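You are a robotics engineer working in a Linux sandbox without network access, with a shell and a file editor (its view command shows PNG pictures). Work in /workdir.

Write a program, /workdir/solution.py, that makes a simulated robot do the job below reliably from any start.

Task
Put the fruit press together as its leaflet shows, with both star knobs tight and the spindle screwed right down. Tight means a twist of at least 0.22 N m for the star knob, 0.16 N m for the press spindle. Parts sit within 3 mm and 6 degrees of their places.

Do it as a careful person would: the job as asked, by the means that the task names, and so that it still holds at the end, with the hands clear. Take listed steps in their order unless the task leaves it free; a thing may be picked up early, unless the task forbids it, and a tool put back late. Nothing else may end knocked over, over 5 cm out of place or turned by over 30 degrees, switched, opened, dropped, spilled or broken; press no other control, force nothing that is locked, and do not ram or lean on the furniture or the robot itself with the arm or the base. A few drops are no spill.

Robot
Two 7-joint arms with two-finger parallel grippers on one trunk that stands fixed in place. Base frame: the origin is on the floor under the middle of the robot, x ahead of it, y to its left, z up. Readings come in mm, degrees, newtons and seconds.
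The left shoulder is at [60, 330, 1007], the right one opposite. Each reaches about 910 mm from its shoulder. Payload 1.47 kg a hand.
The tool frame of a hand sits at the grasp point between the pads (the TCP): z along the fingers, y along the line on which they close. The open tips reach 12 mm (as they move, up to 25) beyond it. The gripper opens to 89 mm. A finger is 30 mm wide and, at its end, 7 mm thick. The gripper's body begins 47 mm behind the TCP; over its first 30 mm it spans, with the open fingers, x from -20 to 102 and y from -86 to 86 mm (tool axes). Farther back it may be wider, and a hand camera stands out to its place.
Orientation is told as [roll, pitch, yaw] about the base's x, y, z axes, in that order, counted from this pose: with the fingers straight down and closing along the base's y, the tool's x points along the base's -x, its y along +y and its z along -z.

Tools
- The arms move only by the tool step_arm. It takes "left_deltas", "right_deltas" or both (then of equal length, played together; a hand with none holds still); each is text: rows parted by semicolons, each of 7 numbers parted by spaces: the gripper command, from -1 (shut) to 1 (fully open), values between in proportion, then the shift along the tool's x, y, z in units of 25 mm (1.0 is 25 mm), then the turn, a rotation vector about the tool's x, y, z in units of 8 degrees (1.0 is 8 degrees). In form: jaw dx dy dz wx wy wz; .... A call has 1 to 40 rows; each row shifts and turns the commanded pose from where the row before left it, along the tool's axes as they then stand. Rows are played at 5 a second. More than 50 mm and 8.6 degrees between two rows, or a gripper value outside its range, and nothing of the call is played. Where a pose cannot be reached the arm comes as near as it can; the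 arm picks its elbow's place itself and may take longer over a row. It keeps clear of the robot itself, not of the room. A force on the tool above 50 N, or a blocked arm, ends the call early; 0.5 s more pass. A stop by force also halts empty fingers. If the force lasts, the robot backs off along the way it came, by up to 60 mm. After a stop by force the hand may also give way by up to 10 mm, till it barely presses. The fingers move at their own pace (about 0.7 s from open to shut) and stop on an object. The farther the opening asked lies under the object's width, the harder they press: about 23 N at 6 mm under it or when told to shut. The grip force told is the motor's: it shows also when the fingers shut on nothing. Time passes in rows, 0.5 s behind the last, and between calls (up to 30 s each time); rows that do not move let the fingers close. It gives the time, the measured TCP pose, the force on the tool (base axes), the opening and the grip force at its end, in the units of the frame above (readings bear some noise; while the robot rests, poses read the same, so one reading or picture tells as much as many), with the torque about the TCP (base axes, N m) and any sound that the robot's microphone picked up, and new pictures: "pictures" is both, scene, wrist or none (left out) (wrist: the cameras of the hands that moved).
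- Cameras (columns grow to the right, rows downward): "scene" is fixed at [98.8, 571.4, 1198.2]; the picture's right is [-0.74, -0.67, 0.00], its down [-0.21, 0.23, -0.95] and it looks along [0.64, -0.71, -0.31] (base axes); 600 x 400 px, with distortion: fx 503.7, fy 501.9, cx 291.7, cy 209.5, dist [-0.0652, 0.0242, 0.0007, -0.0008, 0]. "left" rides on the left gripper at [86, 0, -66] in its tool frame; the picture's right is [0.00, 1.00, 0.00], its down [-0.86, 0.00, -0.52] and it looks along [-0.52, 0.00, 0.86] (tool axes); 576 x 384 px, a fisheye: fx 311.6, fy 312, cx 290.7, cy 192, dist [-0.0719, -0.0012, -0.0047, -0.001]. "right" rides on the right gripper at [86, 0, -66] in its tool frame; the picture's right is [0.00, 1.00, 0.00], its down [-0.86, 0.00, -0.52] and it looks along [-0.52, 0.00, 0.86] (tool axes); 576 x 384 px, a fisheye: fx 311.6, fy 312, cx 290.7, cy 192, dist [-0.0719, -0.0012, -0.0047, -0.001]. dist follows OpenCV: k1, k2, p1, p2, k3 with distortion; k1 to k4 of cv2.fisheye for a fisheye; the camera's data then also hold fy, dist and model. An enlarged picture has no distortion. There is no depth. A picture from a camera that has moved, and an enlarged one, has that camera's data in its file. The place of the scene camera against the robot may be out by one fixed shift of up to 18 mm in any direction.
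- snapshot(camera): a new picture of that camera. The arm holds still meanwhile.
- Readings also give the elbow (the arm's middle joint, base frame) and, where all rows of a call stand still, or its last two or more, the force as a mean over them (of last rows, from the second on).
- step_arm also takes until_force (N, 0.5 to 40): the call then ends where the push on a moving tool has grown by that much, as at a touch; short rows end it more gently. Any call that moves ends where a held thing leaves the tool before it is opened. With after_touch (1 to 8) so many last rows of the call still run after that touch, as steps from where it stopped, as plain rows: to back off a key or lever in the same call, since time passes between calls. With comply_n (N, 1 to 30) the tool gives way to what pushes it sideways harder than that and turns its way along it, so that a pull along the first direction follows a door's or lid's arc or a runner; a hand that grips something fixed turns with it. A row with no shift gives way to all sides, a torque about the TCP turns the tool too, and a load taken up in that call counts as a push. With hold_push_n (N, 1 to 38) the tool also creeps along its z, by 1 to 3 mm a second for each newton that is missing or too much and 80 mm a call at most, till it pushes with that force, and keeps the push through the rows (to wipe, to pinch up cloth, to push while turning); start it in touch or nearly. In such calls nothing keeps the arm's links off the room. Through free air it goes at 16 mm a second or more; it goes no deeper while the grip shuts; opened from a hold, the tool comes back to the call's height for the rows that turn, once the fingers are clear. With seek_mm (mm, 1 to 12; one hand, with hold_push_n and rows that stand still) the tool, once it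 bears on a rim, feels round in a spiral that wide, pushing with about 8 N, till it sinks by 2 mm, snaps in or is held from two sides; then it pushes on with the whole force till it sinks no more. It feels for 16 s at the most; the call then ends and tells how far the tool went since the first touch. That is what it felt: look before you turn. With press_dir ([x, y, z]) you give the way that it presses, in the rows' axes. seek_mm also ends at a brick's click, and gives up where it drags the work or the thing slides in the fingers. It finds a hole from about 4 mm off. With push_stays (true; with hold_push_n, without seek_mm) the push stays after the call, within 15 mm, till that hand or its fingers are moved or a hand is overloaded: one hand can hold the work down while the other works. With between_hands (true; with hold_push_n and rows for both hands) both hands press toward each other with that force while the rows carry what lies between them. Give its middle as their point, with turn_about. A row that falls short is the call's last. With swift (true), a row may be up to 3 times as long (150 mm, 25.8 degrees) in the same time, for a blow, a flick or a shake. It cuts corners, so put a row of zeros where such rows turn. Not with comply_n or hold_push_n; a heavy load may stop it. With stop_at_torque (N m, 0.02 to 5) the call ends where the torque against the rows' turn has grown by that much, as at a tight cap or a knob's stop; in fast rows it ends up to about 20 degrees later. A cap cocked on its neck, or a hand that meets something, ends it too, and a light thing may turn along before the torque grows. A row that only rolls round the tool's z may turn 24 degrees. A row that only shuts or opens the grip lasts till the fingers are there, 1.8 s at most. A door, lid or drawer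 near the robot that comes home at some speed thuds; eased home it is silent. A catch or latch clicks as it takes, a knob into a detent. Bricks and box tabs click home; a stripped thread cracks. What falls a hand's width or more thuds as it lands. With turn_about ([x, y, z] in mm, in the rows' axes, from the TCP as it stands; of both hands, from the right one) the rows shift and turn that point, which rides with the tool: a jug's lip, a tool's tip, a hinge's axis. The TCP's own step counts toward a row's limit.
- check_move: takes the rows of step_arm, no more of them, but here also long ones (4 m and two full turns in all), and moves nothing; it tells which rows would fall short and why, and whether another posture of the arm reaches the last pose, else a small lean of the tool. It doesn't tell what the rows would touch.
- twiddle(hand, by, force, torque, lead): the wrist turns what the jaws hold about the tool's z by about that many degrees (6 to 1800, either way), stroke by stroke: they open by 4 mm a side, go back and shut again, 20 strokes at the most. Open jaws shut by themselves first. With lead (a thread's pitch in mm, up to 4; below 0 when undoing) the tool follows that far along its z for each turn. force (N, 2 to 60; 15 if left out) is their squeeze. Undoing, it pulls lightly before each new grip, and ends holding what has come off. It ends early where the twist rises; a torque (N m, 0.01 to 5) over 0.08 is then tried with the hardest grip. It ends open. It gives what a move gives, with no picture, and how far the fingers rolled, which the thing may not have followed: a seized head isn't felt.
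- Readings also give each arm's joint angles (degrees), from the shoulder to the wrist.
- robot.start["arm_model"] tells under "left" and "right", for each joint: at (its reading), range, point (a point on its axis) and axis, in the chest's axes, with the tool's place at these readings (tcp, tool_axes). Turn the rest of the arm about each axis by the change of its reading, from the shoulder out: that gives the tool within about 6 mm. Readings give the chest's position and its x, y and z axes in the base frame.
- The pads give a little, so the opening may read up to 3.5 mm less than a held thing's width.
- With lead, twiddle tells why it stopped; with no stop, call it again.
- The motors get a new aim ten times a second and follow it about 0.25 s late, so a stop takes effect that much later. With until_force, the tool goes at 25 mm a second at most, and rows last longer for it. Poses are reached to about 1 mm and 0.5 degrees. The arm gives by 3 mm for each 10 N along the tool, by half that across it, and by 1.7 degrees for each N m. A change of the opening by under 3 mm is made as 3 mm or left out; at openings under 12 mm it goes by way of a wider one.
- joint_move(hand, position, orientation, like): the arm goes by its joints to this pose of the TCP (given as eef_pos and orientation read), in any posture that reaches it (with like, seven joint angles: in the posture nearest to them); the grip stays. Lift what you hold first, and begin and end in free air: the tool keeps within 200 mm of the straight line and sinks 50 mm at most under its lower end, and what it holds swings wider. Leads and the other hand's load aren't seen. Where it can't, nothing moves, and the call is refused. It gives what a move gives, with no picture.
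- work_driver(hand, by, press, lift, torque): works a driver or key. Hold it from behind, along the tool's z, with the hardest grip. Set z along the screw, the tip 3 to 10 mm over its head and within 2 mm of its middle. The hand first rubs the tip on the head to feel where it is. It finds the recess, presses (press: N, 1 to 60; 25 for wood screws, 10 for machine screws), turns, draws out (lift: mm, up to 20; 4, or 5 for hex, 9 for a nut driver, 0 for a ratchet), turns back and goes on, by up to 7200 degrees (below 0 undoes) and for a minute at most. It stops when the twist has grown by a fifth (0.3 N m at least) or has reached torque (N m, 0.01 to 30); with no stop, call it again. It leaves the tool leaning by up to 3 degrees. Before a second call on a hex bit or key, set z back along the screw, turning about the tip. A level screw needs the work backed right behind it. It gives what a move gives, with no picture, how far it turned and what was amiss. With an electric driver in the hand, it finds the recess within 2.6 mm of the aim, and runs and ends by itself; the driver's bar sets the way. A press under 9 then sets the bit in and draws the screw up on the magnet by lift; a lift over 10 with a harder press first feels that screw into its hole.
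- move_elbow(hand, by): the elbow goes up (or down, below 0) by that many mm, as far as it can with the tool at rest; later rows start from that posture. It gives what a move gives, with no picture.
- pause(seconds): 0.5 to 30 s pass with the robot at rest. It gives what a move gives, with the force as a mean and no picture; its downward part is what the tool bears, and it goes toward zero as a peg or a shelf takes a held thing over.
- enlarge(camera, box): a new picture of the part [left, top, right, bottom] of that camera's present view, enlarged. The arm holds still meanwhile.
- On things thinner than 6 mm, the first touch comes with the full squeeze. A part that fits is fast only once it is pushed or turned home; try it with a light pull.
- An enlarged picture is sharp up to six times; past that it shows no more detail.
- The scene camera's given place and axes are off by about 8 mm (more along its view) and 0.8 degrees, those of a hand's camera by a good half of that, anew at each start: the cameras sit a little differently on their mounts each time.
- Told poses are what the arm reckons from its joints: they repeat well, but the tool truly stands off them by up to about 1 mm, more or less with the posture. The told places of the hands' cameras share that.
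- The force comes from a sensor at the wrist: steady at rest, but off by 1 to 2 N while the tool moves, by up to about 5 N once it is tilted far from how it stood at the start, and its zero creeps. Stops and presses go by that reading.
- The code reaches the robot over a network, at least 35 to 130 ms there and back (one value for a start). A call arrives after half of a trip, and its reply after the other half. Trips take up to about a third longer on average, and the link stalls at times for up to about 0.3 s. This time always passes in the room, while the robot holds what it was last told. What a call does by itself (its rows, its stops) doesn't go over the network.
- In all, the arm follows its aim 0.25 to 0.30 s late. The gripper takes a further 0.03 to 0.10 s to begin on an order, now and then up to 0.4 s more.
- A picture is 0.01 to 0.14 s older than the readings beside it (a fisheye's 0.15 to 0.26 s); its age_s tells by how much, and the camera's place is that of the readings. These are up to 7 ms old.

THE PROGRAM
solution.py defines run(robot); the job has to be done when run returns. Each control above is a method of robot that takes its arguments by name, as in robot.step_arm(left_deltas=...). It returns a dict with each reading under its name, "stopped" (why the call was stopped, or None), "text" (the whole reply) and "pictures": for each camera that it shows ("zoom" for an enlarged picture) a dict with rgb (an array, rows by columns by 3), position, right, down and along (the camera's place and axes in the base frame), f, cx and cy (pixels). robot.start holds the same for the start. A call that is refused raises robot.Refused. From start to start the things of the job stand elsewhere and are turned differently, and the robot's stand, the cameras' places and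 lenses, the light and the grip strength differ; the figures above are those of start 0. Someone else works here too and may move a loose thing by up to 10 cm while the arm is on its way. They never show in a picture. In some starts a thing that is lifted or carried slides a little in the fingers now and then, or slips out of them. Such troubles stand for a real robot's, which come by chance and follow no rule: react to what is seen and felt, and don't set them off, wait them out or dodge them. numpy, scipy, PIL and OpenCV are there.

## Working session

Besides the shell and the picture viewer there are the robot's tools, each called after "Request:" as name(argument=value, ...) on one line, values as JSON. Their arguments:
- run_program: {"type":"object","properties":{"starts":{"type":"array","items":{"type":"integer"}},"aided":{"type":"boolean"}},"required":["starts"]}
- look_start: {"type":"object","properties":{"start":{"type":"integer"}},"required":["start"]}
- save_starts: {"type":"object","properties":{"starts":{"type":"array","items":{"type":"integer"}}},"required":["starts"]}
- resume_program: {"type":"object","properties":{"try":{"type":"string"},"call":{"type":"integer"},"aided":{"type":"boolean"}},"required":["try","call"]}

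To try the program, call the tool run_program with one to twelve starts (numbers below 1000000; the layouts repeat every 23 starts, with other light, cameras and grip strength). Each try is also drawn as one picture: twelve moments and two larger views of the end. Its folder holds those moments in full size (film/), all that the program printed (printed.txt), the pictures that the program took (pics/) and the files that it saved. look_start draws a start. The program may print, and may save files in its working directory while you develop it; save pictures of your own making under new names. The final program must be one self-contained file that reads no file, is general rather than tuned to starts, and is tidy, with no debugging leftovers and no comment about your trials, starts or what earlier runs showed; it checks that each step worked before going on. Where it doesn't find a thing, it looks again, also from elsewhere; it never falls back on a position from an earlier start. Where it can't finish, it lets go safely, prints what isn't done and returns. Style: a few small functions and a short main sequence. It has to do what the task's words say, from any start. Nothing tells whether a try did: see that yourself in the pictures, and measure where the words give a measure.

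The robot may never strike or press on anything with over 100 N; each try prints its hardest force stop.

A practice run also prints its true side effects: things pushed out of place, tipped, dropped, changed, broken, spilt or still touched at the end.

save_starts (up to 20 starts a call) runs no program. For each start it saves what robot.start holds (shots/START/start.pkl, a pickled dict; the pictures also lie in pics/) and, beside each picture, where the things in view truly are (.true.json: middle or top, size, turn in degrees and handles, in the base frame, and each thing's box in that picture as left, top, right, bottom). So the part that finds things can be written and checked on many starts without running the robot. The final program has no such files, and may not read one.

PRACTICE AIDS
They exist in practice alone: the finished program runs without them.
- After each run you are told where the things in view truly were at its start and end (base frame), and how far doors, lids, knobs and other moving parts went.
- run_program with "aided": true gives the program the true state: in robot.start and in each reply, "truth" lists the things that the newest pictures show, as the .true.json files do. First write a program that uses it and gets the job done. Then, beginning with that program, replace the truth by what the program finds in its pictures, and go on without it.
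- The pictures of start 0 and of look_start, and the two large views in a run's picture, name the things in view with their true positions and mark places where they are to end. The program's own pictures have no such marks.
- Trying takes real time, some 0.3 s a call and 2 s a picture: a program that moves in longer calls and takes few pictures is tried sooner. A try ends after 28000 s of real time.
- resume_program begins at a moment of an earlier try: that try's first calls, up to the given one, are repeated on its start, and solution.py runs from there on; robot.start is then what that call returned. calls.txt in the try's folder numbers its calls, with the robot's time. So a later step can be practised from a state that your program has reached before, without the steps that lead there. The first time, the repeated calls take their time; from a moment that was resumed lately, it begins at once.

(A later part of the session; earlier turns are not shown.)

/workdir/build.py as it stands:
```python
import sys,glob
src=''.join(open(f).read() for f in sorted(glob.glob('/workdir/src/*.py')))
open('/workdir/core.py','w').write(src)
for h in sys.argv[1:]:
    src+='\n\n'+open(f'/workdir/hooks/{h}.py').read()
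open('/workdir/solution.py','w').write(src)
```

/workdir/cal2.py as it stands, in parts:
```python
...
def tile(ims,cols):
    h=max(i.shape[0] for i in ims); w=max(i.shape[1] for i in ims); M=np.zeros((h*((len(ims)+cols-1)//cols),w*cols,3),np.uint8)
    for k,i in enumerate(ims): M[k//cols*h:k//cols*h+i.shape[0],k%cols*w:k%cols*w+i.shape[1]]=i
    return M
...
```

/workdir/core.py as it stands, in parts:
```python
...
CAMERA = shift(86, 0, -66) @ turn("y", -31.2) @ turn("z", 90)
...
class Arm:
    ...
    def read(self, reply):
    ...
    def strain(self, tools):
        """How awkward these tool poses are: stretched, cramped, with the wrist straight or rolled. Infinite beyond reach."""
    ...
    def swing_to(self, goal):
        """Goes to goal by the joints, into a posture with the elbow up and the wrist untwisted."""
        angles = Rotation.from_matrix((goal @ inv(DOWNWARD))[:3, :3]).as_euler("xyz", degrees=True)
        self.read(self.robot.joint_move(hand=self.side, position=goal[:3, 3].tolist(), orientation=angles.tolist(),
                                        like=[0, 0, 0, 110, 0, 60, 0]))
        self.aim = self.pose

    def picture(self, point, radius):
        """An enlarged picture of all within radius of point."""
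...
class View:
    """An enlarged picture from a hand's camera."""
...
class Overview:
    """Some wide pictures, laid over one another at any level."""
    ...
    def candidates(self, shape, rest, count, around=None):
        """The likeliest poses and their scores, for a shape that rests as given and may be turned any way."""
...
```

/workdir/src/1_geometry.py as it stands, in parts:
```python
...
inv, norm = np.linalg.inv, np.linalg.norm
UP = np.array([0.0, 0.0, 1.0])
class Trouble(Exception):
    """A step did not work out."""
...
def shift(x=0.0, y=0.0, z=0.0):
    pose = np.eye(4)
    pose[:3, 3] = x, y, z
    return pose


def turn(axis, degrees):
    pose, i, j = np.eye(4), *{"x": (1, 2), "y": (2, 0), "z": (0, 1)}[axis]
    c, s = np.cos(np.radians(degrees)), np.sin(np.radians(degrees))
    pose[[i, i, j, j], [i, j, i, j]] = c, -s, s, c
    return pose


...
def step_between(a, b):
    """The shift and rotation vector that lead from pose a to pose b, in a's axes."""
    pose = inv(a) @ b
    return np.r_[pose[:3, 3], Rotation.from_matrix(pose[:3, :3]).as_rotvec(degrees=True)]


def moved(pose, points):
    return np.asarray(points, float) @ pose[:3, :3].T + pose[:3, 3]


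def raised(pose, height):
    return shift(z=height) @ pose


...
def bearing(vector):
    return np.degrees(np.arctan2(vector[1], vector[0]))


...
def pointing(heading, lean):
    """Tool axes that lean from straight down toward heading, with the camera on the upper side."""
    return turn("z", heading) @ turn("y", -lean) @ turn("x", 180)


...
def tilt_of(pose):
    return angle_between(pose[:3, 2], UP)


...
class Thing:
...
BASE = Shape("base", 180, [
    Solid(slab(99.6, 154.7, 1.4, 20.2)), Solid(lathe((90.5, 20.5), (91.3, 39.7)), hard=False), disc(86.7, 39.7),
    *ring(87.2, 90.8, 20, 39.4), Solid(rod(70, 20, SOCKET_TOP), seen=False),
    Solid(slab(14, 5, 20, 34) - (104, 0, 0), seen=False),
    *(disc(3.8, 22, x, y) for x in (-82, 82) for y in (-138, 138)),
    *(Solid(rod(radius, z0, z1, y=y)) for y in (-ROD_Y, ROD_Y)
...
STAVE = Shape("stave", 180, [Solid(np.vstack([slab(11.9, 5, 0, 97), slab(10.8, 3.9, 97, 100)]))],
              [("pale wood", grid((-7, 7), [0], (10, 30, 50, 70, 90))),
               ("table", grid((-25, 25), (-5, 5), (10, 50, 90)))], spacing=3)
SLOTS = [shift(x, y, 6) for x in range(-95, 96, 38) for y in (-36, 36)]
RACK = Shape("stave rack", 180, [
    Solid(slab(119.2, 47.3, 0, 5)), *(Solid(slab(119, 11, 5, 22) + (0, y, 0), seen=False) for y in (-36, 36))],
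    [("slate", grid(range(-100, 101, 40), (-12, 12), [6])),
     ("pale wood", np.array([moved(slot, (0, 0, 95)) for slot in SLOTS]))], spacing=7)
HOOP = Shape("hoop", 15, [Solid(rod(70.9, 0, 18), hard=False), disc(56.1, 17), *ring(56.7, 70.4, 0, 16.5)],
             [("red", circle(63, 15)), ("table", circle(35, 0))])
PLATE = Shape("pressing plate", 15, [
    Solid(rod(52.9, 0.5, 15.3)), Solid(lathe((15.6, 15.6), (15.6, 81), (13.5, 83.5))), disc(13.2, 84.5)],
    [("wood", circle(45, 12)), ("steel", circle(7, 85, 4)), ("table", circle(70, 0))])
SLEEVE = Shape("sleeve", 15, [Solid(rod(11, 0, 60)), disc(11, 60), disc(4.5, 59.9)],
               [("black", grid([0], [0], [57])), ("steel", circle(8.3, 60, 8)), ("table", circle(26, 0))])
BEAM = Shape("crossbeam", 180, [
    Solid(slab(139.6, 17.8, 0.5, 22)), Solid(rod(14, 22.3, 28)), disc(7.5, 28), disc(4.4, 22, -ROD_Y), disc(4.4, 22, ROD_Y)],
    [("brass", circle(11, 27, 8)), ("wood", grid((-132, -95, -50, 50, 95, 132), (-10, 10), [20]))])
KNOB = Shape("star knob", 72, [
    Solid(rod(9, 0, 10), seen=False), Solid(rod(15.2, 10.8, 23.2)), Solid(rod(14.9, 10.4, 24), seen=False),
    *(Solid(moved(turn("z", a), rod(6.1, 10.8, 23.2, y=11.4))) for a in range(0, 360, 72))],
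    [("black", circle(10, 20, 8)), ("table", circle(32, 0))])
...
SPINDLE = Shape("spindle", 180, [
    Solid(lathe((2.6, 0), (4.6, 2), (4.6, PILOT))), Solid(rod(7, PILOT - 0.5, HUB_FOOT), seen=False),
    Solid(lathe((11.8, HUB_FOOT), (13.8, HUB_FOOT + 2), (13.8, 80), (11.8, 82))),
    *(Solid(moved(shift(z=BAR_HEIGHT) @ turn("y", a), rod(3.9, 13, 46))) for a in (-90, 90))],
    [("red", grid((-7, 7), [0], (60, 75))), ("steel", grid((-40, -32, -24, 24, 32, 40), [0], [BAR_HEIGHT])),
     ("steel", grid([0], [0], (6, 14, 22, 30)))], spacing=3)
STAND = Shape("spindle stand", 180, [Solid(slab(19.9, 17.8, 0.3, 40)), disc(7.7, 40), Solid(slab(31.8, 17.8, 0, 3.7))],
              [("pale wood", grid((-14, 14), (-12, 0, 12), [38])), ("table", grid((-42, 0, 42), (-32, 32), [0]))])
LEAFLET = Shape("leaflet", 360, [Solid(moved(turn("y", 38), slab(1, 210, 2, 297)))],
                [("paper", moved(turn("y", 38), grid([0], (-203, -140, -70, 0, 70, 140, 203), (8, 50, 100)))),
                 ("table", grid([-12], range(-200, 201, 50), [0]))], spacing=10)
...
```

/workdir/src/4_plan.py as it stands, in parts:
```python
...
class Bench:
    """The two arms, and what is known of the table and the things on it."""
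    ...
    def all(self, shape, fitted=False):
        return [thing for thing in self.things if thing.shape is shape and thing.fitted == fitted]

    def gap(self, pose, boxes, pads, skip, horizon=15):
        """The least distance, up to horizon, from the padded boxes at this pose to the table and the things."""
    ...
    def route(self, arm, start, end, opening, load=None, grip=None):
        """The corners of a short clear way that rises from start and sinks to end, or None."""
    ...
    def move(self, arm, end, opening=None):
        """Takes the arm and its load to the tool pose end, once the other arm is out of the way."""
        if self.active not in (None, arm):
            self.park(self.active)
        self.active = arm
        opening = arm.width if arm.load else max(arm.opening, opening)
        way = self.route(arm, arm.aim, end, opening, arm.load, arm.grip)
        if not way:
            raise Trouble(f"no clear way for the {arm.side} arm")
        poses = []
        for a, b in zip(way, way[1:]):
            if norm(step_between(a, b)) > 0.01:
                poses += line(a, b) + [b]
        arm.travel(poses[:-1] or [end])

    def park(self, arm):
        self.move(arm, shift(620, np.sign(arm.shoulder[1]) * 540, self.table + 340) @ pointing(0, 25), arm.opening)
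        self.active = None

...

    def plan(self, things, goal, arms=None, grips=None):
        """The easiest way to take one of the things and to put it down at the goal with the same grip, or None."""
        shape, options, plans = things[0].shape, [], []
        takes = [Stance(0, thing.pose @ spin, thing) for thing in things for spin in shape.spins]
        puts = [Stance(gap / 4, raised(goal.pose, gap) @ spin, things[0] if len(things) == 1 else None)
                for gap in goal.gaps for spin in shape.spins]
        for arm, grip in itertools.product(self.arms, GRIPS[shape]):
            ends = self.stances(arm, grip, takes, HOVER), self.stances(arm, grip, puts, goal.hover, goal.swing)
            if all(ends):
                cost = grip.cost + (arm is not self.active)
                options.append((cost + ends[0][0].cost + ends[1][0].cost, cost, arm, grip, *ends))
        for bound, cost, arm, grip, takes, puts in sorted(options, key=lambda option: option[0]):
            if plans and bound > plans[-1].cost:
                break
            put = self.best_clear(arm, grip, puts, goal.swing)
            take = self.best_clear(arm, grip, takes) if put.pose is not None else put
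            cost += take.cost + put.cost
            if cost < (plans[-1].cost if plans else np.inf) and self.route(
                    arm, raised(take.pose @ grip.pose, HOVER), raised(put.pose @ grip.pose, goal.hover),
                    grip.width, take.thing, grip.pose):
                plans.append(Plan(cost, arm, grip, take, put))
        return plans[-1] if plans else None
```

```bash
cd /workdir && cat > src/5_find.py <<'E'


# ---------------------------------------------------------------- finding the things

UPRIGHT = np.eye(4)
# The ways in which a thing may rest on the table, where upright is not the only one.
RESTS = {SPINDLE: [shift(z=4), shift(z=14) @ turn("y", 90) @ turn("z", 90) @ shift(z=-67)]}


def look_down(bench, arm, x, y):
    """A wide picture from high over this place."""
    tool = shift(x, y, bench.table + 340) @ pointing(0, 31)
    while not np.isfinite(arm.strain(shift(15) @ tool)):
        tool = shift(*0.03 * (arm.shoulder + (450, 0, 0) - tool[:3, 3]) * (1, 1, 0)) @ tool
    bench.move(arm, tool, 0)
    return arm.picture(moved(arm.pose @ CAMERA, (0, 0, 400)), 1000)


def survey(bench, offset=0):
    """Looks over the whole table."""
    views = [look_down(bench, arm, x + offset, np.sign(arm.shoulder[1]) * (y - offset))
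             for arm in bench.arms for x, y in ((700, 550), (570, 400), (700, 240), (570, 90))]
    return Overview(views, bench.table)


def yaw_span(thing, degrees):
    """How far to search a thing's turn about the upright; not at all for a round one."""
    if tilt_of(thing.pose) > 45:
        return degrees
    return {15: 0, 72: 36}.get(thing.shape.period, degrees)


def find(bench, overview, shape, around=None):
    """The best match for the shape that is none of the known things, or None."""
    best, least = None, 0.16
    for rest in RESTS.get(shape, [UPRIGHT]):
        for pose, likeness in overview.candidates(shape, rest, 5, around):
            thing = Thing(shape, pose)
            if likeness > least and bench.gap(raised(pose, 0.1), np.array([[shape.middle] * 2]), 0, None) > 4:
                reach = 4 + shape.radius / 20
                match = fit(overview.views, thing, (reach, reach, 0, 0, 0, yaw_span(thing, 9)), bench.things)
                if match.score > 0.42 and likeness * match.score * min(2 * match.share, 1) > least:
                    best, least = Thing(shape, match.pose), likeness * match.score * min(2 * match.share, 1)
    return best


def look_round(bench, arm, thing):
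    """Pictures of a thing from four sides."""
    views, heading = [], bearing(thing.middle - arm.shoulder)
    for aside, lean in ((-50, 38), (0, 10), (50, 38), (0, 45)):
        axes = pointing(heading + aside, lean)
        tool = shift(*thing.pose[:3, 3] + 40 * UP - moved(axes @ CAMERA, (0, 0, 340))) @ axes
        while not np.isfinite(arm.strain(turn("z", heading) @ shift(12) @ turn("z", -heading) @ tool)):
            tool = turn("z", heading) @ shift(-8) @ turn("z", -heading) @ tool
        bench.move(arm, tool, 0)
        views.append(arm.picture(thing.pose[:3, 3] + 60 * UP, 200))
    return views


def calibrate(bench, base, views, spans):
    """Finds how each camera sits on its hand, and with that where the base truly stands."""
    frame = shift(*base.middle)
    matches = [(view, match) for view in views for match in [fit([view], base, spans, bench.things)] if match.score > 0.45]
    if any(sum(view.arm is arm for view, _ in matches) < 3 for arm in bench.arms):
        raise Trouble("the base is not seen well enough")
    play = np.diag(np.repeat([0.6, 0.06], 3) ** 2)
    scales = [np.linalg.cholesky(inv(inv(match.weight) + play)).T for _, match in matches]

    def unpack(values):
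        mounts = dict(zip(bench.arms, map(nudge, values[:12].reshape(2, 6))))
        return mounts, frame @ shift(*values[12:15]) @ turn("z", values[15]) @ inv(frame) @ base.pose

    def misses(values):
        mounts, pose = unpack(values)
        seen = (view.camera @ inv(view.told @ mounts[view.arm]) @ pose @ inv(match.pose) for view, match in matches)
        steps = [scale @ step_between(frame, move @ frame) for scale, move in zip(scales, seen)]
        return np.r_[np.ravel(steps), values[:12] / np.tile(np.repeat([5, 0.5], 3), 2)]

    mounts, base.pose = unpack(least_squares(misses, np.zeros(16), loss="soft_l1", f_scale=2).x)
    for arm in bench.arms:
        arm.mount = mounts[arm]
    bench.table = base.pose[2, 3]


def take_stock(bench, overview):
    """Adds those things to the bench that are still unknown and show in the overview."""
    for shape, count in ((LEAFLET, 1), (RACK, 1), (HOOP, 1), (PLATE, 1), (BEAM, 1), (SPINDLE, 1), (STAND, 1),
                         (SLEEVE, 2), (KNOB, 2)):
        for _ in range(count - len(bench.all(shape) + bench.all(shape, fitted=True))):
            thing = find(bench, overview, shape)
            if thing:
                bench.things.append(thing)
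            if thing and shape is RACK:
                bench.things += [Thing(STAVE, thing.pose @ slot) for slot in SLOTS]
            if thing and shape is SPINDLE and tilt_of(thing.pose) < 45 and not bench.all(STAND):
                under = Thing(STAND, raised(thing.pose, -4))
                under.pose = fit(overview.views, under, (1, 1, 0, 0, 0, 90), bench.things).pose
                bench.things.append(under)


def get_bearings(bench):
    """Finds the base, calibrates the cameras on it, and finds everything else."""
    for arm in bench.arms:
        arm.swing_to(bench.parking(arm))
    overview = survey(bench)
    base = find(bench, overview, BASE)
    if not base:
        raise Trouble("the base is not found")
    bench.things.append(base)
    views = [view for arm in bench.arms[::-1] for view in look_round(bench, arm, base)]
    calibrate(bench, base, views, (14, 14, 14, 1.2, 1.2, 1.5))
    take_stock(bench, Overview(overview.views, bench.table))
    calibrate(bench, base, views, (3, 3, 3, 0.6, 0.6, 0.6))
E
python - <<'E'
p='/workdir/src/4_plan.py'; s=open(p).read()
s=s.replace('''        self.active = arm
        opening = arm.width if arm.load else max(arm.opening, opening)
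        way = self.route(arm, arm.aim, end, opening, arm.load, arm.grip)
''','''        self.active = arm
        arm.opening = arm.opening if opening is None else opening
        way = self.route(arm, arm.aim, end, max(arm.width, arm.opening), arm.load, arm.grip)
''')
s=s.replace('''    def park(self, arm):
        self.move(arm, shift(620, np.sign(arm.shoulder[1]) * 540, self.table + 340) @ pointing(0, 25), arm.opening)
''','''    def parking(self, arm):
        return shift(620, np.sign(arm.shoulder[1]) * 540, self.table + 340) @ pointing(0, 25)

    def park(self, arm):
        self.move(arm, self.parking(arm))
''')
s=s.replace("def plan(self, things, goal, arms=None, grips=None):","def plan(self, things, goal):")
s=s.replace("for gap in goal.gaps for spin in shape.spins]","for gap in goal.gaps for spin in (HOOP if goal.swing else shape).spins]")
open(p,'w').write(s)
E
cat > hooks/spy.py <<'E'
import pickle, time, os, sys, traceback, json
SHAPES={s.name:s for s in(BASE,STAVE,RACK,HOOP,PLATE,SLEEVE,BEAM,KNOB,SPINDLE,STAND,LEAFLET)}
LOGF=None; FITS=[]; CALL=[0]; PICS={}
def log(*a):
    global LOGF
    if LOGF is None: LOGF=open('log.txt','w')
    print('[%d]'%CALL[0],*a,file=LOGF,flush=True)
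def r1(v,n=1): return '['+' '.join('%.*f'%(n,x) for x in np.ravel(v))+']'
class Spy:
    def __init__(s,r): s.r=r; s.start=r.start; s.Refused=r.Refused; s.last=r.start
    def __getattr__(s,n):
        def f(**k):
            CALL[0]+=1
            try: r=getattr(s.r,n)(**k)
            except s.r.Refused as e: log('REFUSED',n,e); raise
            if 'left_eef_pos' in r: s.last=r
            if n=='enlarge': r['pictures']['zoom']['call']=CALL[0]; s.truth=r.get('truth')
            elif n in('step_arm','joint_move','pause','twiddle'):
                for side in('left','right'):
                    if side+'_deltas' in k or k.get('hand')==side:
                        known=('time','chest','left_','right_','left joints','right joints')
                        extra=[l for l in r['text'].split('\n') if not l.startswith(known) and not l.startswith('truth')]
                        log('   ',side[0],'t%.0f'%r['time'],len(k.get(side+'_deltas','').split(';')),{a:b for a,b in k.items() if 'deltas' not in a and n=='step_arm' and a!='press_dir'} or '',r1(r[side+'_eef_pos']),r1(r[side+'_orientation']),'F',r1(r[side+'_wrist_force']),'T',r1(r[side+'_wrist_torque'],2),'w',r[side+'_width'],'j',r1(r[side+'_joint angles'],0),*extra)
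            return r
        return f
_View=View.__init__
def _vi(s,picture,arm): _View(s,picture,arm); s.call=picture.get('call'); s.width=arm.width; s.tool=arm.pose
View.__init__=_vi
def dumpthings(things): return [(t.shape.name,t.pose,t.fitted) for t in things]
_fit=fit
def fit(views,thing,spans,others=(),frame=None):
    t=time.time(); m=_fit(views,thing,spans,others,frame); F=shift(*thing.middle) if frame is None else frame
    step=step_between(F,m.pose@inv(thing.pose)@F)
    if len(views)==1 or m.score>.4: log('  fit',thing.shape.name,'pics',views[0].call,len(views),'at',r1(m.pose[:3,3]),'step',r1(step),'of',r1(spans,0),'score %.2f share %.2f'%(m.score,m.share),'%.1fs'%(time.time()-t))
    FITS.append(dict(views=[(v.call,v.arm.side,v.tool,v.width,v.arm.mount) for v in views],shape=thing.shape.name,before=thing.pose,after=m.pose,spans=spans,frame=frame,others=dumpthings(o for o in others if o is not thing),score=m.score,share=m.share))
    return m
def save(bench,name=None):
    pickle.dump(dict(things=dumpthings(bench.things),table=bench.table,call=CALL[0],active=bench.active and bench.active.side,
        arms={a.side:dict(mount=a.mount,opening=a.opening,shoulder=a.shoulder,lens=a.lens if name else None) for a in bench.arms}),open(name or 'state_%d.pkl'%CALL[0],'wb'))
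    pickle.dump(FITS,open('fits.pkl','wb'))
def inventory(bench):
    return ' '.join('%s(%.0f,%.0f|%.0f%s)'%(t.shape.name[-5:],*t.pose[:2,3],bearing(t.pose[:,0]),'L'*int(tilt_of(t.pose)>45)) for t in bench.things if t.shape is not STAVE)
E
cat > hooks/survey.py <<'E'
def run(robot):
    t0=time.time(); robot=Spy(robot); bench=Bench(robot)
    try:
        get_bearings(bench)
    except Exception: log(traceback.format_exc()); print('FAIL')
    log(inventory(bench)); log('table',bench.table,[r1(step_between(np.eye(4),a.mount),2) for a in bench.arms],'real',time.time()-t0)
    save(bench,'world.pkl')
E
python build.py spy survey; python -c "import solution"
```

```text
(no output)
```

Request:
run_program(starts=[0,2,7,8])

```text
start 0: the program ran to its end; ended at 58 s after 36 calls; force stops 0; side effects: none; picture: runs/011_start0/film.png
truly, at the start (base frame, mm): basket stave middle [634.0, 200.0, 796.0], turned -90.0 degrees; basket stave middle [634.0, 162.0, 796.0], turned -90.0 degrees; basket stave middle [634.0, 124.0, 796.0], turned -90.0 degrees; basket stave middle [634.0, 86.0, 796.0], turned -90.0 degrees; basket stave middle [634.0, 48.0, 796.0], turned -90.0 degrees; basket stave middle [634.0, 10.0, 796.0], turned -90.0 degrees; basket stave middle [706.0, 200.0, 796.0], turned -90.0 degrees; basket stave middle [706.0, 162.0, 796.0], turned -90.0 degrees; basket stave middle [706.0, 124.0, 796.0], turned -90.0 degrees; basket stave middle [706.0, 86.0, 796.0], turned -90.0 degrees; basket stave middle [706.0, 48.0, 796.0], turned -90.0 degrees; basket stave middle [706.0, 10.0, 796.0], turned -90.0 degrees; basket hoop middle [765.0, -576.0, 749.0], turned 96.0 degrees; pressing plate middle [857.0, 110.0, 782.0], turned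 -90.0 degrees; press crossbeam middle [540.0, -156.0, 754.0], turned 87.0 degrees; spacer sleeve middle [614.0, -167.0, 770.0], turned 116.0 degrees
truly, at the end (base frame, mm): basket stave middle [634.0, 200.0, 796.0], turned -90.0 degrees; basket stave middle [634.0, 162.0, 796.0], turned -90.0 degrees; basket stave middle [634.0, 124.0, 796.0], turned -90.0 degrees; basket stave middle [634.0, 86.0, 796.0], turned -90.0 degrees; basket stave middle [634.0, 48.0, 796.0], turned -90.0 degrees; basket stave middle [634.0, 10.0, 796.0], turned -90.0 degrees; basket stave middle [706.0, 200.0, 796.0], turned -90.0 degrees; basket stave middle [706.0, 162.0, 796.0], turned -90.0 degrees; basket stave middle [706.0, 124.0, 796.0], turned -90.0 degrees; basket stave middle [706.0, 86.0, 796.0], turned -90.0 degrees; basket stave middle [706.0, 48.0, 796.0], turned -90.0 degrees; basket stave middle [706.0, 10.0, 796.0], turned -90.0 degrees; basket hoop middle [765.0, -576.0, 749.0], turned 96.0 degrees; pressing plate middle [857.0, 110.0, 782.0], turned -90.0 degrees; press crossbeam middle [540.0, -156.0, 754.0], turned 87.0 degrees; spacer sleeve middle [614.0, -167.0, 770.0], turned 116.0 degrees

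start 2: the program ran to its end; ended at 57 s after 36 calls; force stops 0; side effects: none; picture: runs/011_start2/film.png
truly, at the start (base frame, mm): basket stave middle [634.0, 300.0, 796.0], turned -90.0 degrees; basket stave middle [634.0, 262.0, 796.0], turned -90.0 degrees; basket stave middle [634.0, 224.0, 796.0], turned -90.0 degrees; basket stave middle [634.0, 186.0, 796.0], turned -90.0 degrees; basket stave middle [634.0, 148.0, 796.0], turned -90.0 degrees; basket stave middle [634.0, 110.0, 796.0], turned -90.0 degrees; basket stave middle [706.0, 300.0, 796.0], turned -90.0 degrees; basket stave middle [706.0, 262.0, 796.0], turned -90.0 degrees; basket stave middle [706.0, 224.0, 796.0], turned -90.0 degrees; basket stave middle [706.0, 186.0, 796.0], turned -90.0 degrees; basket stave middle [706.0, 148.0, 796.0], turned -90.0 degrees; basket stave middle [706.0, 110.0, 796.0], turned -90.0 degrees; basket hoop middle [786.0, -358.0, 749.0], turned 160.0 degrees; pressing plate middle [884.0, 251.0, 782.0], turned -135.0 degrees; press crossbeam middle [545.0, -54.0, 754.0], turned -98.0 degrees; spacer sleeve middle [523.0, 122.0, 770.0], turned 20.0 degrees
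truly, at the end (base frame, mm): basket stave middle [634.0, 300.0, 796.0], turned -90.0 degrees; basket stave middle [634.0, 262.0, 796.0], turned -90.0 degrees; basket stave middle [634.0, 224.0, 796.0], turned -90.0 degrees; basket stave middle [634.0, 186.0, 796.0], turned -90.0 degrees; basket stave middle [634.0, 148.0, 796.0], turned -90.0 degrees; basket stave middle [634.0, 110.0, 796.0], turned -90.0 degrees; basket stave middle [706.0, 300.0, 796.0], turned -90.0 degrees; basket stave middle [706.0, 262.0, 796.0], turned -90.0 degrees; basket stave middle [706.0, 224.0, 796.0], turned -90.0 degrees; basket stave middle [706.0, 186.0, 796.0], turned -90.0 degrees; basket stave middle [706.0, 148.0, 796.0], turned -90.0 degrees; basket stave middle [706.0, 110.0, 796.0], turned -90.0 degrees; basket hoop middle [786.0, -358.0, 749.0], turned 160.0 degrees; pressing plate middle [884.0, 251.0, 782.0], turned -135.0 degrees; press crossbeam middle [545.0, -54.0, 754.0], turned -98.0 degrees; spacer sleeve middle [523.0, 122.0, 770.0], turned 20.0 degrees

start 7: the program ran to its end; ended at 56 s after 36 calls; force stops 0; side effects: none; picture: runs/011_start7/film.png
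truly, at the start (base frame, mm): basket stave middle [634.0, 250.0, 796.0], turned -90.0 degrees; basket stave middle [634.0, 212.0, 796.0], turned -90.0 degrees; basket stave middle [634.0, 174.0, 796.0], turned -90.0 degrees; basket stave middle [634.0, 136.0, 796.0], turned -90.0 degrees; basket stave middle [634.0, 98.0, 796.0], turned -90.0 degrees; basket stave middle [634.0, 60.0, 796.0], turned -90.0 degrees; basket stave middle [706.0, 250.0, 796.0], turned -90.0 degrees; basket stave middle [706.0, 212.0, 796.0], turned -90.0 degrees; basket stave middle [706.0, 174.0, 796.0], turned -90.0 degrees; basket stave middle [706.0, 136.0, 796.0], turned -90.0 degrees; basket stave middle [706.0, 98.0, 796.0], turned -90.0 degrees; basket stave middle [706.0, 60.0, 796.0], turned -90.0 degrees; basket hoop middle [798.0, -435.0, 749.0], turned 159.0 degrees; pressing plate middle [907.0, 159.0, 782.0], turned -75.0 degrees; press crossbeam middle [540.0, -145.0, 754.0], turned 99.0 degrees; spacer sleeve middle [552.0, 87.0, 770.0], turned -52.0 degrees
truly, at the end (base frame, mm): basket stave middle [634.0, 250.0, 796.0], turned -90.0 degrees; basket stave middle [634.0, 212.0, 796.0], turned -90.0 degrees; basket stave middle [634.0, 174.0, 796.0], turned -90.0 degrees; basket stave middle [634.0, 136.0, 796.0], turned -90.0 degrees; basket stave middle [634.0, 98.0, 796.0], turned -90.0 degrees; basket stave middle [634.0, 60.0, 796.0], turned -90.0 degrees; basket stave middle [706.0, 250.0, 796.0], turned -90.0 degrees; basket stave middle [706.0, 212.0, 796.0], turned -90.0 degrees; basket stave middle [706.0, 174.0, 796.0], turned -90.0 degrees; basket stave middle [706.0, 136.0, 796.0], turned -90.0 degrees; basket stave middle [706.0, 98.0, 796.0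], turned -90.0 degrees; basket stave middle [706.0, 60.0, 796.0], turned -90.0 degrees; basket hoop middle [798.0, -435.0, 749.0], turned 159.0 degrees; pressing plate middle [907.0, 159.0, 782.0], turned -75.0 degrees; press crossbeam middle [540.0, -145.0, 754.0], turned 99.0 degrees; spacer sleeve middle [552.0, 87.0, 770.0], turned -52.0 degrees

start 8: the program ran to its end; ended at 56 s after 36 calls; force stops 0; side effects: none; picture: runs/011_start8/film.png
truly, at the start (base frame, mm): basket stave middle [634.0, 350.0, 796.0], turned -90.0 degrees; basket stave middle [634.0, 312.0, 796.0], turned -90.0 degrees; basket stave middle [634.0, 274.0, 796.0], turned -90.0 degrees; basket stave middle [634.0, 236.0, 796.0], turned -90.0 degrees; basket stave middle [634.0, 198.0, 796.0], turned -90.0 degrees; basket stave middle [634.0, 160.0, 796.0], turned -90.0 degrees; basket stave middle [706.0, 350.0, 796.0], turned -90.0 degrees; basket stave middle [706.0, 312.0, 796.0], turned -90.0 degrees; basket stave middle [706.0, 274.0, 796.0], turned -90.0 degrees; basket stave middle [706.0, 236.0, 796.0], turned -90.0 degrees; basket stave middle [706.0, 198.0, 796.0], turned -90.0 degrees; basket stave middle [706.0, 160.0, 796.0], turned -90.0 degrees; basket hoop middle [782.0, -359.0, 749.0], turned 4.0 degrees; pressing plate middle [837.0, 311.0, 782.0], turned -149.0 degrees; press crossbeam middle [565.0, -26.0, 754.0], turned -93.0 degrees; spacer sleeve middle [506.0, -88.0, 770.0], turned 67.0 degrees
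truly, at the end (base frame, mm): basket stave middle [634.0, 350.0, 796.0], turned -90.0 degrees; basket stave middle [634.0, 312.0, 796.0], turned -90.0 degrees; basket stave middle [634.0, 274.0, 796.0], turned -90.0 degrees; basket stave middle [634.0, 236.0, 796.0], turned -90.0 degrees; basket stave middle [634.0, 198.0, 796.0], turned -90.0 degrees; basket stave middle [634.0, 160.0, 796.0], turned -90.0 degrees; basket stave middle [706.0, 350.0, 796.0], turned -90.0 degrees; basket stave middle [706.0, 312.0, 796.0], turned -90.0 degrees; basket stave middle [706.0, 274.0, 796.0], turned -90.0 degrees; basket stave middle [706.0, 236.0, 796.0], turned -90.0 degrees; basket stave middle [706.0, 198.0, 796.0], turned -90.0 degrees; basket stave middle [706.0, 160.0, 796.0], turned -90.0 degrees; basket hoop middle [782.0, -359.0, 749.0], turned 4.0 degrees; pressing plate middle [837.0, 311.0, 782.0], turned -149.0 degrees; press crossbeam middle [565.0, -26.0, 754.0], turned -93.0 degrees; spacer sleeve middle [506.0, -88.0, 770.0], turned 67.0 degrees
```

```bash
cd /workdir; cat runs/011_start0/log.txt | cut -c1-190; for s in 2 7 8; do tail -n 12 runs/011_start$s/log.txt | cut -c1-260; done
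```

```text
[1]     r t3 1  [620.5 -540.4 1079.5] [0.0 24.9 -179.9] F [0.5 0.8 -0.8] T [-0.10 0.01 -0.05] w 88.9 j [-26 6 2 100 12 52 -29]
[2]     l t6 1  [620.1 540.1 1079.9] [0.0 25.1 -179.9] F [0.0 0.2 -0.6] T [-0.05 -0.03 -0.02] w 88.9 j [-26 6 2 100 12 52 -29]
[3]     r t8 4  [699.4 -549.7 1079.8] [0.0 30.8 180.0] F [0.2 0.9 -1.2] T [-0.11 -0.08 -0.08] w 0.0 j [-25 18 3 87 14 47 -28]
[5]     r t10 6  [569.8 -400.2 1079.7] [0.1 31.2 -179.9] F [0.5 0.8 -0.9] T [-0.11 -0.01 -0.07] w 0.0 j [-22 -15 11 126 13 39 -18]
[7]     r t12 7  [700.8 -239.8 1080.1] [0.1 31.1 -179.9] F [0.4 0.9 -0.9] T [-0.13 -0.04 -0.08] w 0.0 j [-12 12 24 97 -14 42 18]
[9]     r t14 6  [570.2 -89.8 1081.2] [0.0 31.1 179.8] F [0.6 1.1 -1.1] T [-0.14 -0.02 -0.10] w 0.0 j [-2 -4 31 113 -18 45 39]
[11]     r t18 13  [620.4 -540.2 1078.2] [-0.4 25.1 179.9] F [0.2 0.4 -0.7] T [-0.04 -0.02 -0.03] w 0.0 j [-19 6 -5 100 14 52 -30]
[12]     l t19 4  [700.3 549.3 1080.1] [-0.1 31.1 179.9] F [-0.3 0.0 -0.7] T [-0.03 -0.08 -0.01] w 0.0 j [-25 18 3 87 14 47 -28]
[14]     l t21 6  [568.8 400.5 1080.1] [0.2 31.0 -179.8] F [0.0 0.6 -0.9] T [-0.12 -0.04 -0.06] w 0.0 j [-22 -15 12 126 13 39 -18]
[16]     l t24 7  [700.2 239.5 1079.7] [-0.1 31.0 180.0] F [0.0 -0.1 -0.8] T [-0.03 -0.05 -0.01] w 0.0 j [-13 12 24 97 -15 42 18]
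[18]     l t26 6  [569.7 90.9 1080.7] [0.0 30.9 179.8] F [-0.3 0.0 -0.7] T [-0.04 -0.08 -0.02] w 0.0 j [-3 -4 31 113 -18 44 38]
[19]   fit base pics 4 8 at [725.2 -198.0 740.0] step [-12.3 -0.5 0.0 0.0 0.0 -0.1] of [15 15 0 0 0 9] score 0.65 share 1.00 0.9s
[19]   fit base pics 4 8 at [725.7 -198.2 740.0] step [8.2 1.8 0.0 0.0 0.0 0.0] of [15 15 0 0 0 9] score 0.63 share 1.00 1.0s
[19]   fit base pics 4 8 at [724.7 -197.7 740.0] step [-0.3 -17.2 0.0 0.0 0.0 2.9] of [15 15 0 0 0 9] score 0.63 share 1.00 1.4s
[19]   fit base pics 4 8 at [726.0 -200.0 740.0] step [-4.0 17.8 0.0 0.0 0.0 2.2] of [15 15 0 0 0 9] score 0.60 share 1.00 1.1s
[20]     l t35 12  [680.0 -96.2 1012.2] [0.2 37.8 91.2] F [-0.5 1.4 -0.2] T [-0.21 -0.05 0.05] w 0.0 j [5 54 46 51 -4 63 -59]
[22]     l t38 8  [607.8 -103.8 1017.3] [-0.1 10.1 141.4] F [-0.1 0.2 -0.1] T [-0.05 -0.01 -0.01] w 0.0 j [27 43 23 52 -16 77 6]
[24]     l t40 8  [615.3 -176.5 1012.2] [0.1 37.8 -168.9] F [-0.3 -0.2 -0.6] T [-0.01 -0.07 -0.01] w 0.0 j [51 47 1 52 -37 66 73]
[26]     l t43 7  [651.7 -137.5 1002.8] [-0.3 45.1 140.9] F [-0.7 1.0 -0.9] T [-0.22 -0.13 -0.04] w 0.0 j [18 33 23 89 -30 17 20]
[28]     l t48 19  [619.5 541.0 1079.1] [0.1 24.9 -180.0] F [0.1 -0.1 -0.6] T [-0.03 -0.02 -0.01] w 0.0 j [-36 6 13 100 11 52 -28]
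[29]     r t51 11  [673.1 -155.5 1011.2] [0.2 37.9 141.2] F [0.7 0.5 -1.3] T [-0.13 -0.01 -0.08] w 0.0 j [16 20 12 93 -46 59 87]
[31]     r t53 8  [743.0 -194.4 1017.1] [0.0 10.0 -168.5] F [0.2 0.1 -0.8] T [0.00 0.01 0.00] w 0.0 j [-1 43 24 53 -17 77 7]
[33]     r t56 8  [692.1 -257.8 1013.5] [-0.1 38.0 -118.8] F [-0.2 0.7 0.0] T [-0.07 -0.03 -0.04] w 0.0 j [-48 29 56 96 12 48 -68]
[35]     r t58 7  [632.1 -216.9 1002.0] [0.5 45.1 -168.2] F [0.5 0.9 -1.1] T [-0.05 -0.08 -0.09] w 0.0 j [-43 -0 54 133 0 2 -1]
[36]   fit base pics 21 1 at [728.0 -198.7 740.4] step [2.1 -0.5 0.3 -0.2 -0.4 0.5] of [14 14 14 1 1 2] score 0.87 share 0.92 0.2s
[36]   fit base pics 23 1 at [727.3 -197.7 740.8] step [1.3 -0.1 0.8 0.2 -0.5 0.5] of [14 14 14 1 1 2] score 0.89 share 0.53 0.2s
[36]   fit base pics 25 1 at [724.9 -198.7 739.4] step [-0.4 -1.2 -0.6 0.3 -0.1 0.4] of [14 14 14 1 1 2] score 0.91 share 0.97 0.2s
[36]   fit base pics 27 1 at [726.7 -198.7 740.0] step [0.8 -0.8 -0.1 0.1 -0.4 0.6] of [14 14 14 1 1 2] score 0.87 share 0.88 0.5s
[36]   fit base pics 30 1 at [724.5 -199.1 744.5] step [-1.1 -1.2 4.5 0.1 -0.3 0.5] of [14 14 14 1 1 2] score 0.89 share 0.88 0.7s
[36]   fit base pics 32 1 at [726.2 -200.1 744.0] step [1.0 -2.5 4.0 0.2 -0.0 0.3] of [14 14 14 1 1 2] score 0.95 share 0.96 0.5s
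[36]   fit base pics 34 1 at [725.5 -200.7 744.4] step [0.2 -2.8 4.3 0.1 -0.1 0.5] of [14 14 14 1 1 2] score 0.82 share 0.87 0.3s
[36]   fit base pics 36 1 at [723.8 -200.1 743.9] step [-1.5 -2.1 3.9 -0.0 -0.1 0.5] of [14 14 14 1 1 2] score 0.91 share 0.91 0.3s
[36]   fit leaflet pics 4 8 at [855.6 -197.6 740.3] step [-1.9 0.6 0.0 0.0 0.0 0.4] of [17 17 0 0 0 9] score 0.72 share 0.51 0.4s
[36]   fit stave rack pics 4 8 at [677.4 105.1 740.3] step [7.4 -2.4 0.0 0.0 0.0 1.5] of [10 10 0 0 0 9] score 0.74 share 1.00 0.1s
[36]   fit stave rack pics 4 8 at [677.6 76.2 740.3] step [7.6 3.7 0.0 0.0 0.0 1.6] of [10 10 0 0 0 9] score 0.59 share 1.00 0.1s
[36]   fit stave rack pics 4 8 at [677.5 145.2 740.3] step [5.0 5.2 0.0 0.0 0.0 1.6] of [10 10 0 0 0 9] score 0.51 share 1.00 0.1s
[36]   fit hoop pics 4 8 at [766.2 -575.9 740.3] step [-3.8 -0.9 0.0 0.0 0.0 0.0] of [8 8 0 0 0 0] score 0.96 share 1.00 0.2s
[36]   fit pressing plate pics 4 8 at [857.3 111.0 740.3] step [-2.7 -1.5 0.0 0.0 0.0 -0.0] of [7 7 0 0 0 0] score 0.82 share 1.00 0.2s
[36]   fit crossbeam pics 4 8 at [540.2 -156.7 740.3] step [0.2 0.8 0.0 0.0 0.0 -2.5] of [11 11 0 0 0 9] score 0.79 share 1.00 0.4s
[36]   fit spindle pics 4 8 at [940.4 -102.6 754.3] step [-1.6 0.5 0.0 -0.0 0.0 1.0] of [7 7 0 0 0 9] score 0.53 share 0.40 0.2s
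[36]   fit sleeve pics 4 8 at [702.3 293.8 740.3] step [-0.2 1.3 0.0 0.0 0.0 0.0] of [6 6 0 0 0 0] score 0.79 share 1.00 0.2s
[36]   fit sleeve pics 4 8 at [614.5 -167.4 740.3] step [-0.5 0.1 0.0 0.0 0.0 0.0] of [6 6 0 0 0 0] score 0.80 share 1.00 0.4s
[36]   fit sleeve pics 4 8 at [702.3 293.8 740.3] step [-0.2 1.3 0.0 0.0 0.0 0.0] of [6 6 0 0 0 0] score 0.79 share 1.00 0.1s
[36]   fit star knob pics 4 8 at [714.8 -422.0 740.3] step [-2.8 2.9 0.0 0.0 0.0 10.0] of [5 5 0 0 0 36] score 0.89 share 1.00 0.1s
[36]   fit star knob pics 4 8 at [545.8 -424.3 740.3] step [-4.3 0.7 0.0 0.0 0.0 7.9] of [5 5 0 0 0 36] score 0.89 share 1.00 0.1s
[36]   fit base pics 21 1 at [726.2 -199.5 740.4] step [0.2 0.3 0.1 0.0 -0.1 0.0] of [3 3 3 1 1 1] score 0.86 share 0.94 0.1s
[36]   fit base pics 23 1 at [726.5 -199.7 740.1] step [0.5 0.1 -0.1 0.0 -0.1 0.1] of [3 3 3 1 1 1] score 0.87 share 0.53 0.1s
[36]   fit base pics 25 1 at [725.6 -200.5 740.0] step [-0.3 -0.6 -0.2 -0.0 0.0 -0.1] of [3 3 3 1 1 1] score 0.88 share 0.98 0.1s
[36]   fit base pics 27 1 at [726.1 -200.2 740.5] step [0.1 -0.3 0.2 -0.0 -0.1 0.1] of [3 3 3 1 1 1] score 0.89 share 0.90 0.1s
[36]   fit base pics 30 1 at [725.6 -199.8 740.6] step [-0.4 -0.1 0.4 0.1 -0.1 0.0] of [3 3 3 1 1 1] score 0.87 share 0.91 0.1s
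[36]   fit base pics 32 1 at [725.6 -200.3 739.9] step [-0.1 -0.4 -0.3 -0.0 0.1 -0.1] of [3 3 3 1 1 1] score 0.93 share 0.97 0.1s
[36]   fit base pics 34 1 at [726.0 -199.4 740.5] step [0.0 0.5 0.2 -0.0 -0.0 0.1] of [3 3 3 1 1 1] score 0.83 share 0.89 0.1s
[36]   fit base pics 36 1 at [725.7 -199.6 740.3] step [-0.2 0.3 0.0 -0.0 -0.0 0.0] of [3 3 3 1 1 1] score 0.90 share 0.93 0.1s
[36] base(726,-200|0) aflet(856,-198|-3)  rack(677,105|90) hoop(766,-576|0) plate(857,111|9) sbeam(540,-157|87) indle(940,-103|-92L) leeve(702,294|0) leeve(702,294|0)  knob(715,-422|40)  kno
[36] table 740.2322758530698 ['[-0.77 -1.76 4.11 -0.13 0.10 0.22]', '[-0.78 -2.21 -0.25 -0.25 0.38 0.27]'] real 142.03853249549866
[36]   fit star knob pics 4 8 at [547.4 -412.1 740.1] step [-5.0 -2.1 0.0 0.0 0.0 -5.1] of [5 5 0 0 0 36] score 0.89 share 1.00 0.1s
[36]   fit star knob pics 4 8 at [547.4 -412.1 740.1] step [-5.0 -2.1 0.0 0.0 0.0 -5.1] of [5 5 0 0 0 36] score 0.89 share 1.00 0.1s
[36]   fit base pics 21 1 at [725.8 -102.0 741.7] step [0.8 -1.0 1.5 -0.1 -0.1 0.2] of [3 3 3 1 1 1] score 0.97 share 0.76 0.1s
[36]   fit base pics 23 1 at [723.9 -102.2 740.5] step [-1.1 -1.3 0.3 -0.0 -0.0 -0.1] of [3 3 3 1 1 1] score 0.96 share 0.88 0.1s
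[36]   fit base pics 25 1 at [723.9 -101.7 738.4] step [-0.8 -0.8 -1.7 -0.0 0.1 -0.0] of [3 3 3 1 1 1] score 0.96 share 0.89 0.1s
[36]   fit base pics 27 1 at [726.1 -100.2 739.9] step [1.1 0.6 -0.3 -0.1 -0.0 0.2] of [3 3 3 1 1 1] score 0.96 share 0.88 0.1s
[36]   fit base pics 30 1 at [723.7 -99.5 740.2] step [-1.2 1.1 0.0 0.1 -0.0 0.1] of [3 3 3 1 1 1] score 0.96 share 0.90 0.1s
[36]   fit base pics 32 1 at [725.0 -100.9 739.8] step [0.1 -0.1 -0.4 0.0 0.0 -0.1] of [3 3 3 1 1 1] score 0.96 share 1.00 0.1s
[36]   fit base pics 34 1 at [726.0 -99.9 739.8] step [1.0 0.9 -0.3 -0.0 -0.1 0.1] of [3 3 3 1 1 1] score 0.95 share 0.85 0.1s
[36]   fit base pics 36 1 at [724.8 -100.5 740.5] step [-0.1 0.3 0.4 -0.0 0.0 0.1] of [3 3 3 1 1 1] score 0.97 share 0.92 0.1s
[36] base(725,-101|0) aflet(945,-109|7)  rack(676,204|90) hoop(786,-358|8) plate(884,251|0) sbeam(545,-55|83) indle(719,-560|166L) stand(652,-370|90) leeve(523,121|0) leeve(562,244|0)  knob(541,-270|48)  knob(547,-412|-5)
[36] table 740.0774800501347 ['[4.29 -3.73 -3.55 -0.05 0.25 -0.52]', '[-2.83 6.30 -2.36 -0.42 0.15 -0.50]'] real 129.289541721344
[36]   fit star knob pics 4 8 at [522.7 -344.9 739.4] step [-4.4 0.1 0.0 0.0 0.0 -18.9] of [5 5 0 0 0 36] score 0.87 share 1.00 0.2s
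[36]   fit star knob pics 4 8 at [522.7 -344.9 739.4] step [-4.4 0.1 0.0 0.0 0.0 -18.9] of [5 5 0 0 0 36] score 0.87 share 1.00 0.2s
[36]   fit base pics 21 1 at [723.9 -150.1 740.5] step [-0.7 -0.2 1.1 0.0 0.0 0.0] of [3 3 3 1 1 1] score 0.95 share 0.82 0.1s
[36]   fit base pics 23 1 at [725.1 -149.7 739.4] step [0.6 0.1 0.1 0.0 0.1 0.0] of [3 3 3 1 1 1] score 0.95 share 0.65 0.1s
[36]   fit base pics 25 1 at [724.5 -150.1 739.0] step [0.0 -0.2 -0.4 0.1 0.1 -0.1] of [3 3 3 1 1 1] score 0.95 share 0.94 0.1s
[36]   fit base pics 27 1 at [724.5 -149.4 739.0] step [-0.0 0.5 -0.4 0.0 0.1 0.0] of [3 3 3 1 1 1] score 0.93 share 0.88 0.1s
[36]   fit base pics 30 1 at [724.9 -149.5 739.2] step [0.3 0.2 -0.2 0.1 0.0 0.1] of [3 3 3 1 1 1] score 0.95 share 0.89 0.1s
[36]   fit base pics 32 1 at [724.4 -150.6 738.9] step [-0.1 -0.7 -0.5 0.0 0.1 -0.1] of [3 3 3 1 1 1] score 0.98 share 0.98 0.1s
[36]   fit base pics 34 1 at [724.8 -149.9 739.6] step [0.2 -0.0 0.2 0.0 -0.0 0.0] of [3 3 3 1 1 1] score 0.96 share 0.85 0.1s
[36]   fit base pics 36 1 at [724.5 -149.7 739.7] step [-0.1 -0.0 0.4 0.1 0.0 0.0] of [3 3 3 1 1 1] score 0.91 share 0.92 0.2s
[36] base(725,-150|-0) aflet(951,-226|1)  rack(677,155|90) hoop(798,-435|0) plate(907,159|9) sbeam(540,-145|99) indle(647,-532|-62L) stand(652,-420|90) leeve(572,203|0) leeve(572,203|0)  knob(582,-351|39)  knob(523,-345|-4)
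[36] table 739.3547386923312 ['[-3.21 -0.49 -4.99 0.33 0.45 0.02]', '[-4.74 3.01 12.37 0.33 -0.04 -0.17]'] real 138.50710487365723
[36]   fit star knob pics 4 8 at [530.8 -208.4 739.1] step [-4.0 1.7 0.0 0.0 0.0 -10.1] of [5 5 0 0 0 36] score 0.79 share 1.00 0.3s
[36]   fit star knob pics 4 8 at [603.2 -261.1 739.1] step [-1.7 -3.6 0.0 0.0 0.0 -1.6] of [5 5 0 0 0 36] score 0.73 share 1.00 0.2s
[36]   fit base pics 21 1 at [724.4 -51.2 739.0] step [-0.1 0.2 -0.0 0.1 0.1 0.1] of [3 3 3 1 1 1] score 0.92 share 0.75 0.2s
[36]   fit base pics 23 1 at [724.4 -51.8 738.9] step [-0.2 -0.3 -0.2 0.1 -0.0 -0.0] of [3 3 3 1 1 1] score 0.91 share 0.97 0.1s
[36]   fit base pics 25 1 at [724.6 -52.5 738.9] step [0.2 -0.8 -0.2 -0.0 0.1 -0.1] of [3 3 3 1 1 1] score 0.92 share 0.91 0.1s
[36]   fit base pics 27 1 at [725.8 -51.0 739.7] step [1.1 0.6 0.6 -0.0 -0.1 0.0] of [3 3 3 1 1 1] score 0.92 share 0.90 0.2s
[36]   fit base pics 30 1 at [724.5 -52.3 739.1] step [-0.2 -0.6 -0.0 -0.0 -0.0 0.0] of [3 3 3 1 1 1] score 0.94 share 0.92 0.1s
[36]   fit base pics 32 1 at [724.4 -51.5 739.1] step [-0.2 0.2 0.0 -0.0 0.0 -0.1] of [3 3 3 1 1 1] score 0.96 share 1.00 0.1s
[36]   fit base pics 34 1 at [724.6 -51.4 737.8] step [0.1 0.3 -1.3 -0.0 0.0 0.0] of [3 3 3 1 1 1] score 0.93 share 0.82 0.1s
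[36]   fit base pics 36 1 at [724.2 -51.6 739.7] step [-0.4 0.2 0.6 -0.1 -0.0 0.1] of [3 3 3 1 1 1] score 0.96 share 0.93 0.1s
[36] base(725,-52|0) aflet(956,-16|-9)  rack(678,253|90) hoop(782,-359|0) plate(838,310|9) sbeam(563,-28|87) indle(606,-358|-42L) stand(650,-321|91) leeve(526,144|0) leeve(526,143|0)  knob(531,-208|50)  knob(603,-261|13)
[36] table 739.0143122523336 ['[0.47 -3.68 -9.91 -0.05 -0.15 0.46]', '[-3.34 -0.06 -0.47 0.27 0.05 -0.13]'] real 139.6240828037262
```

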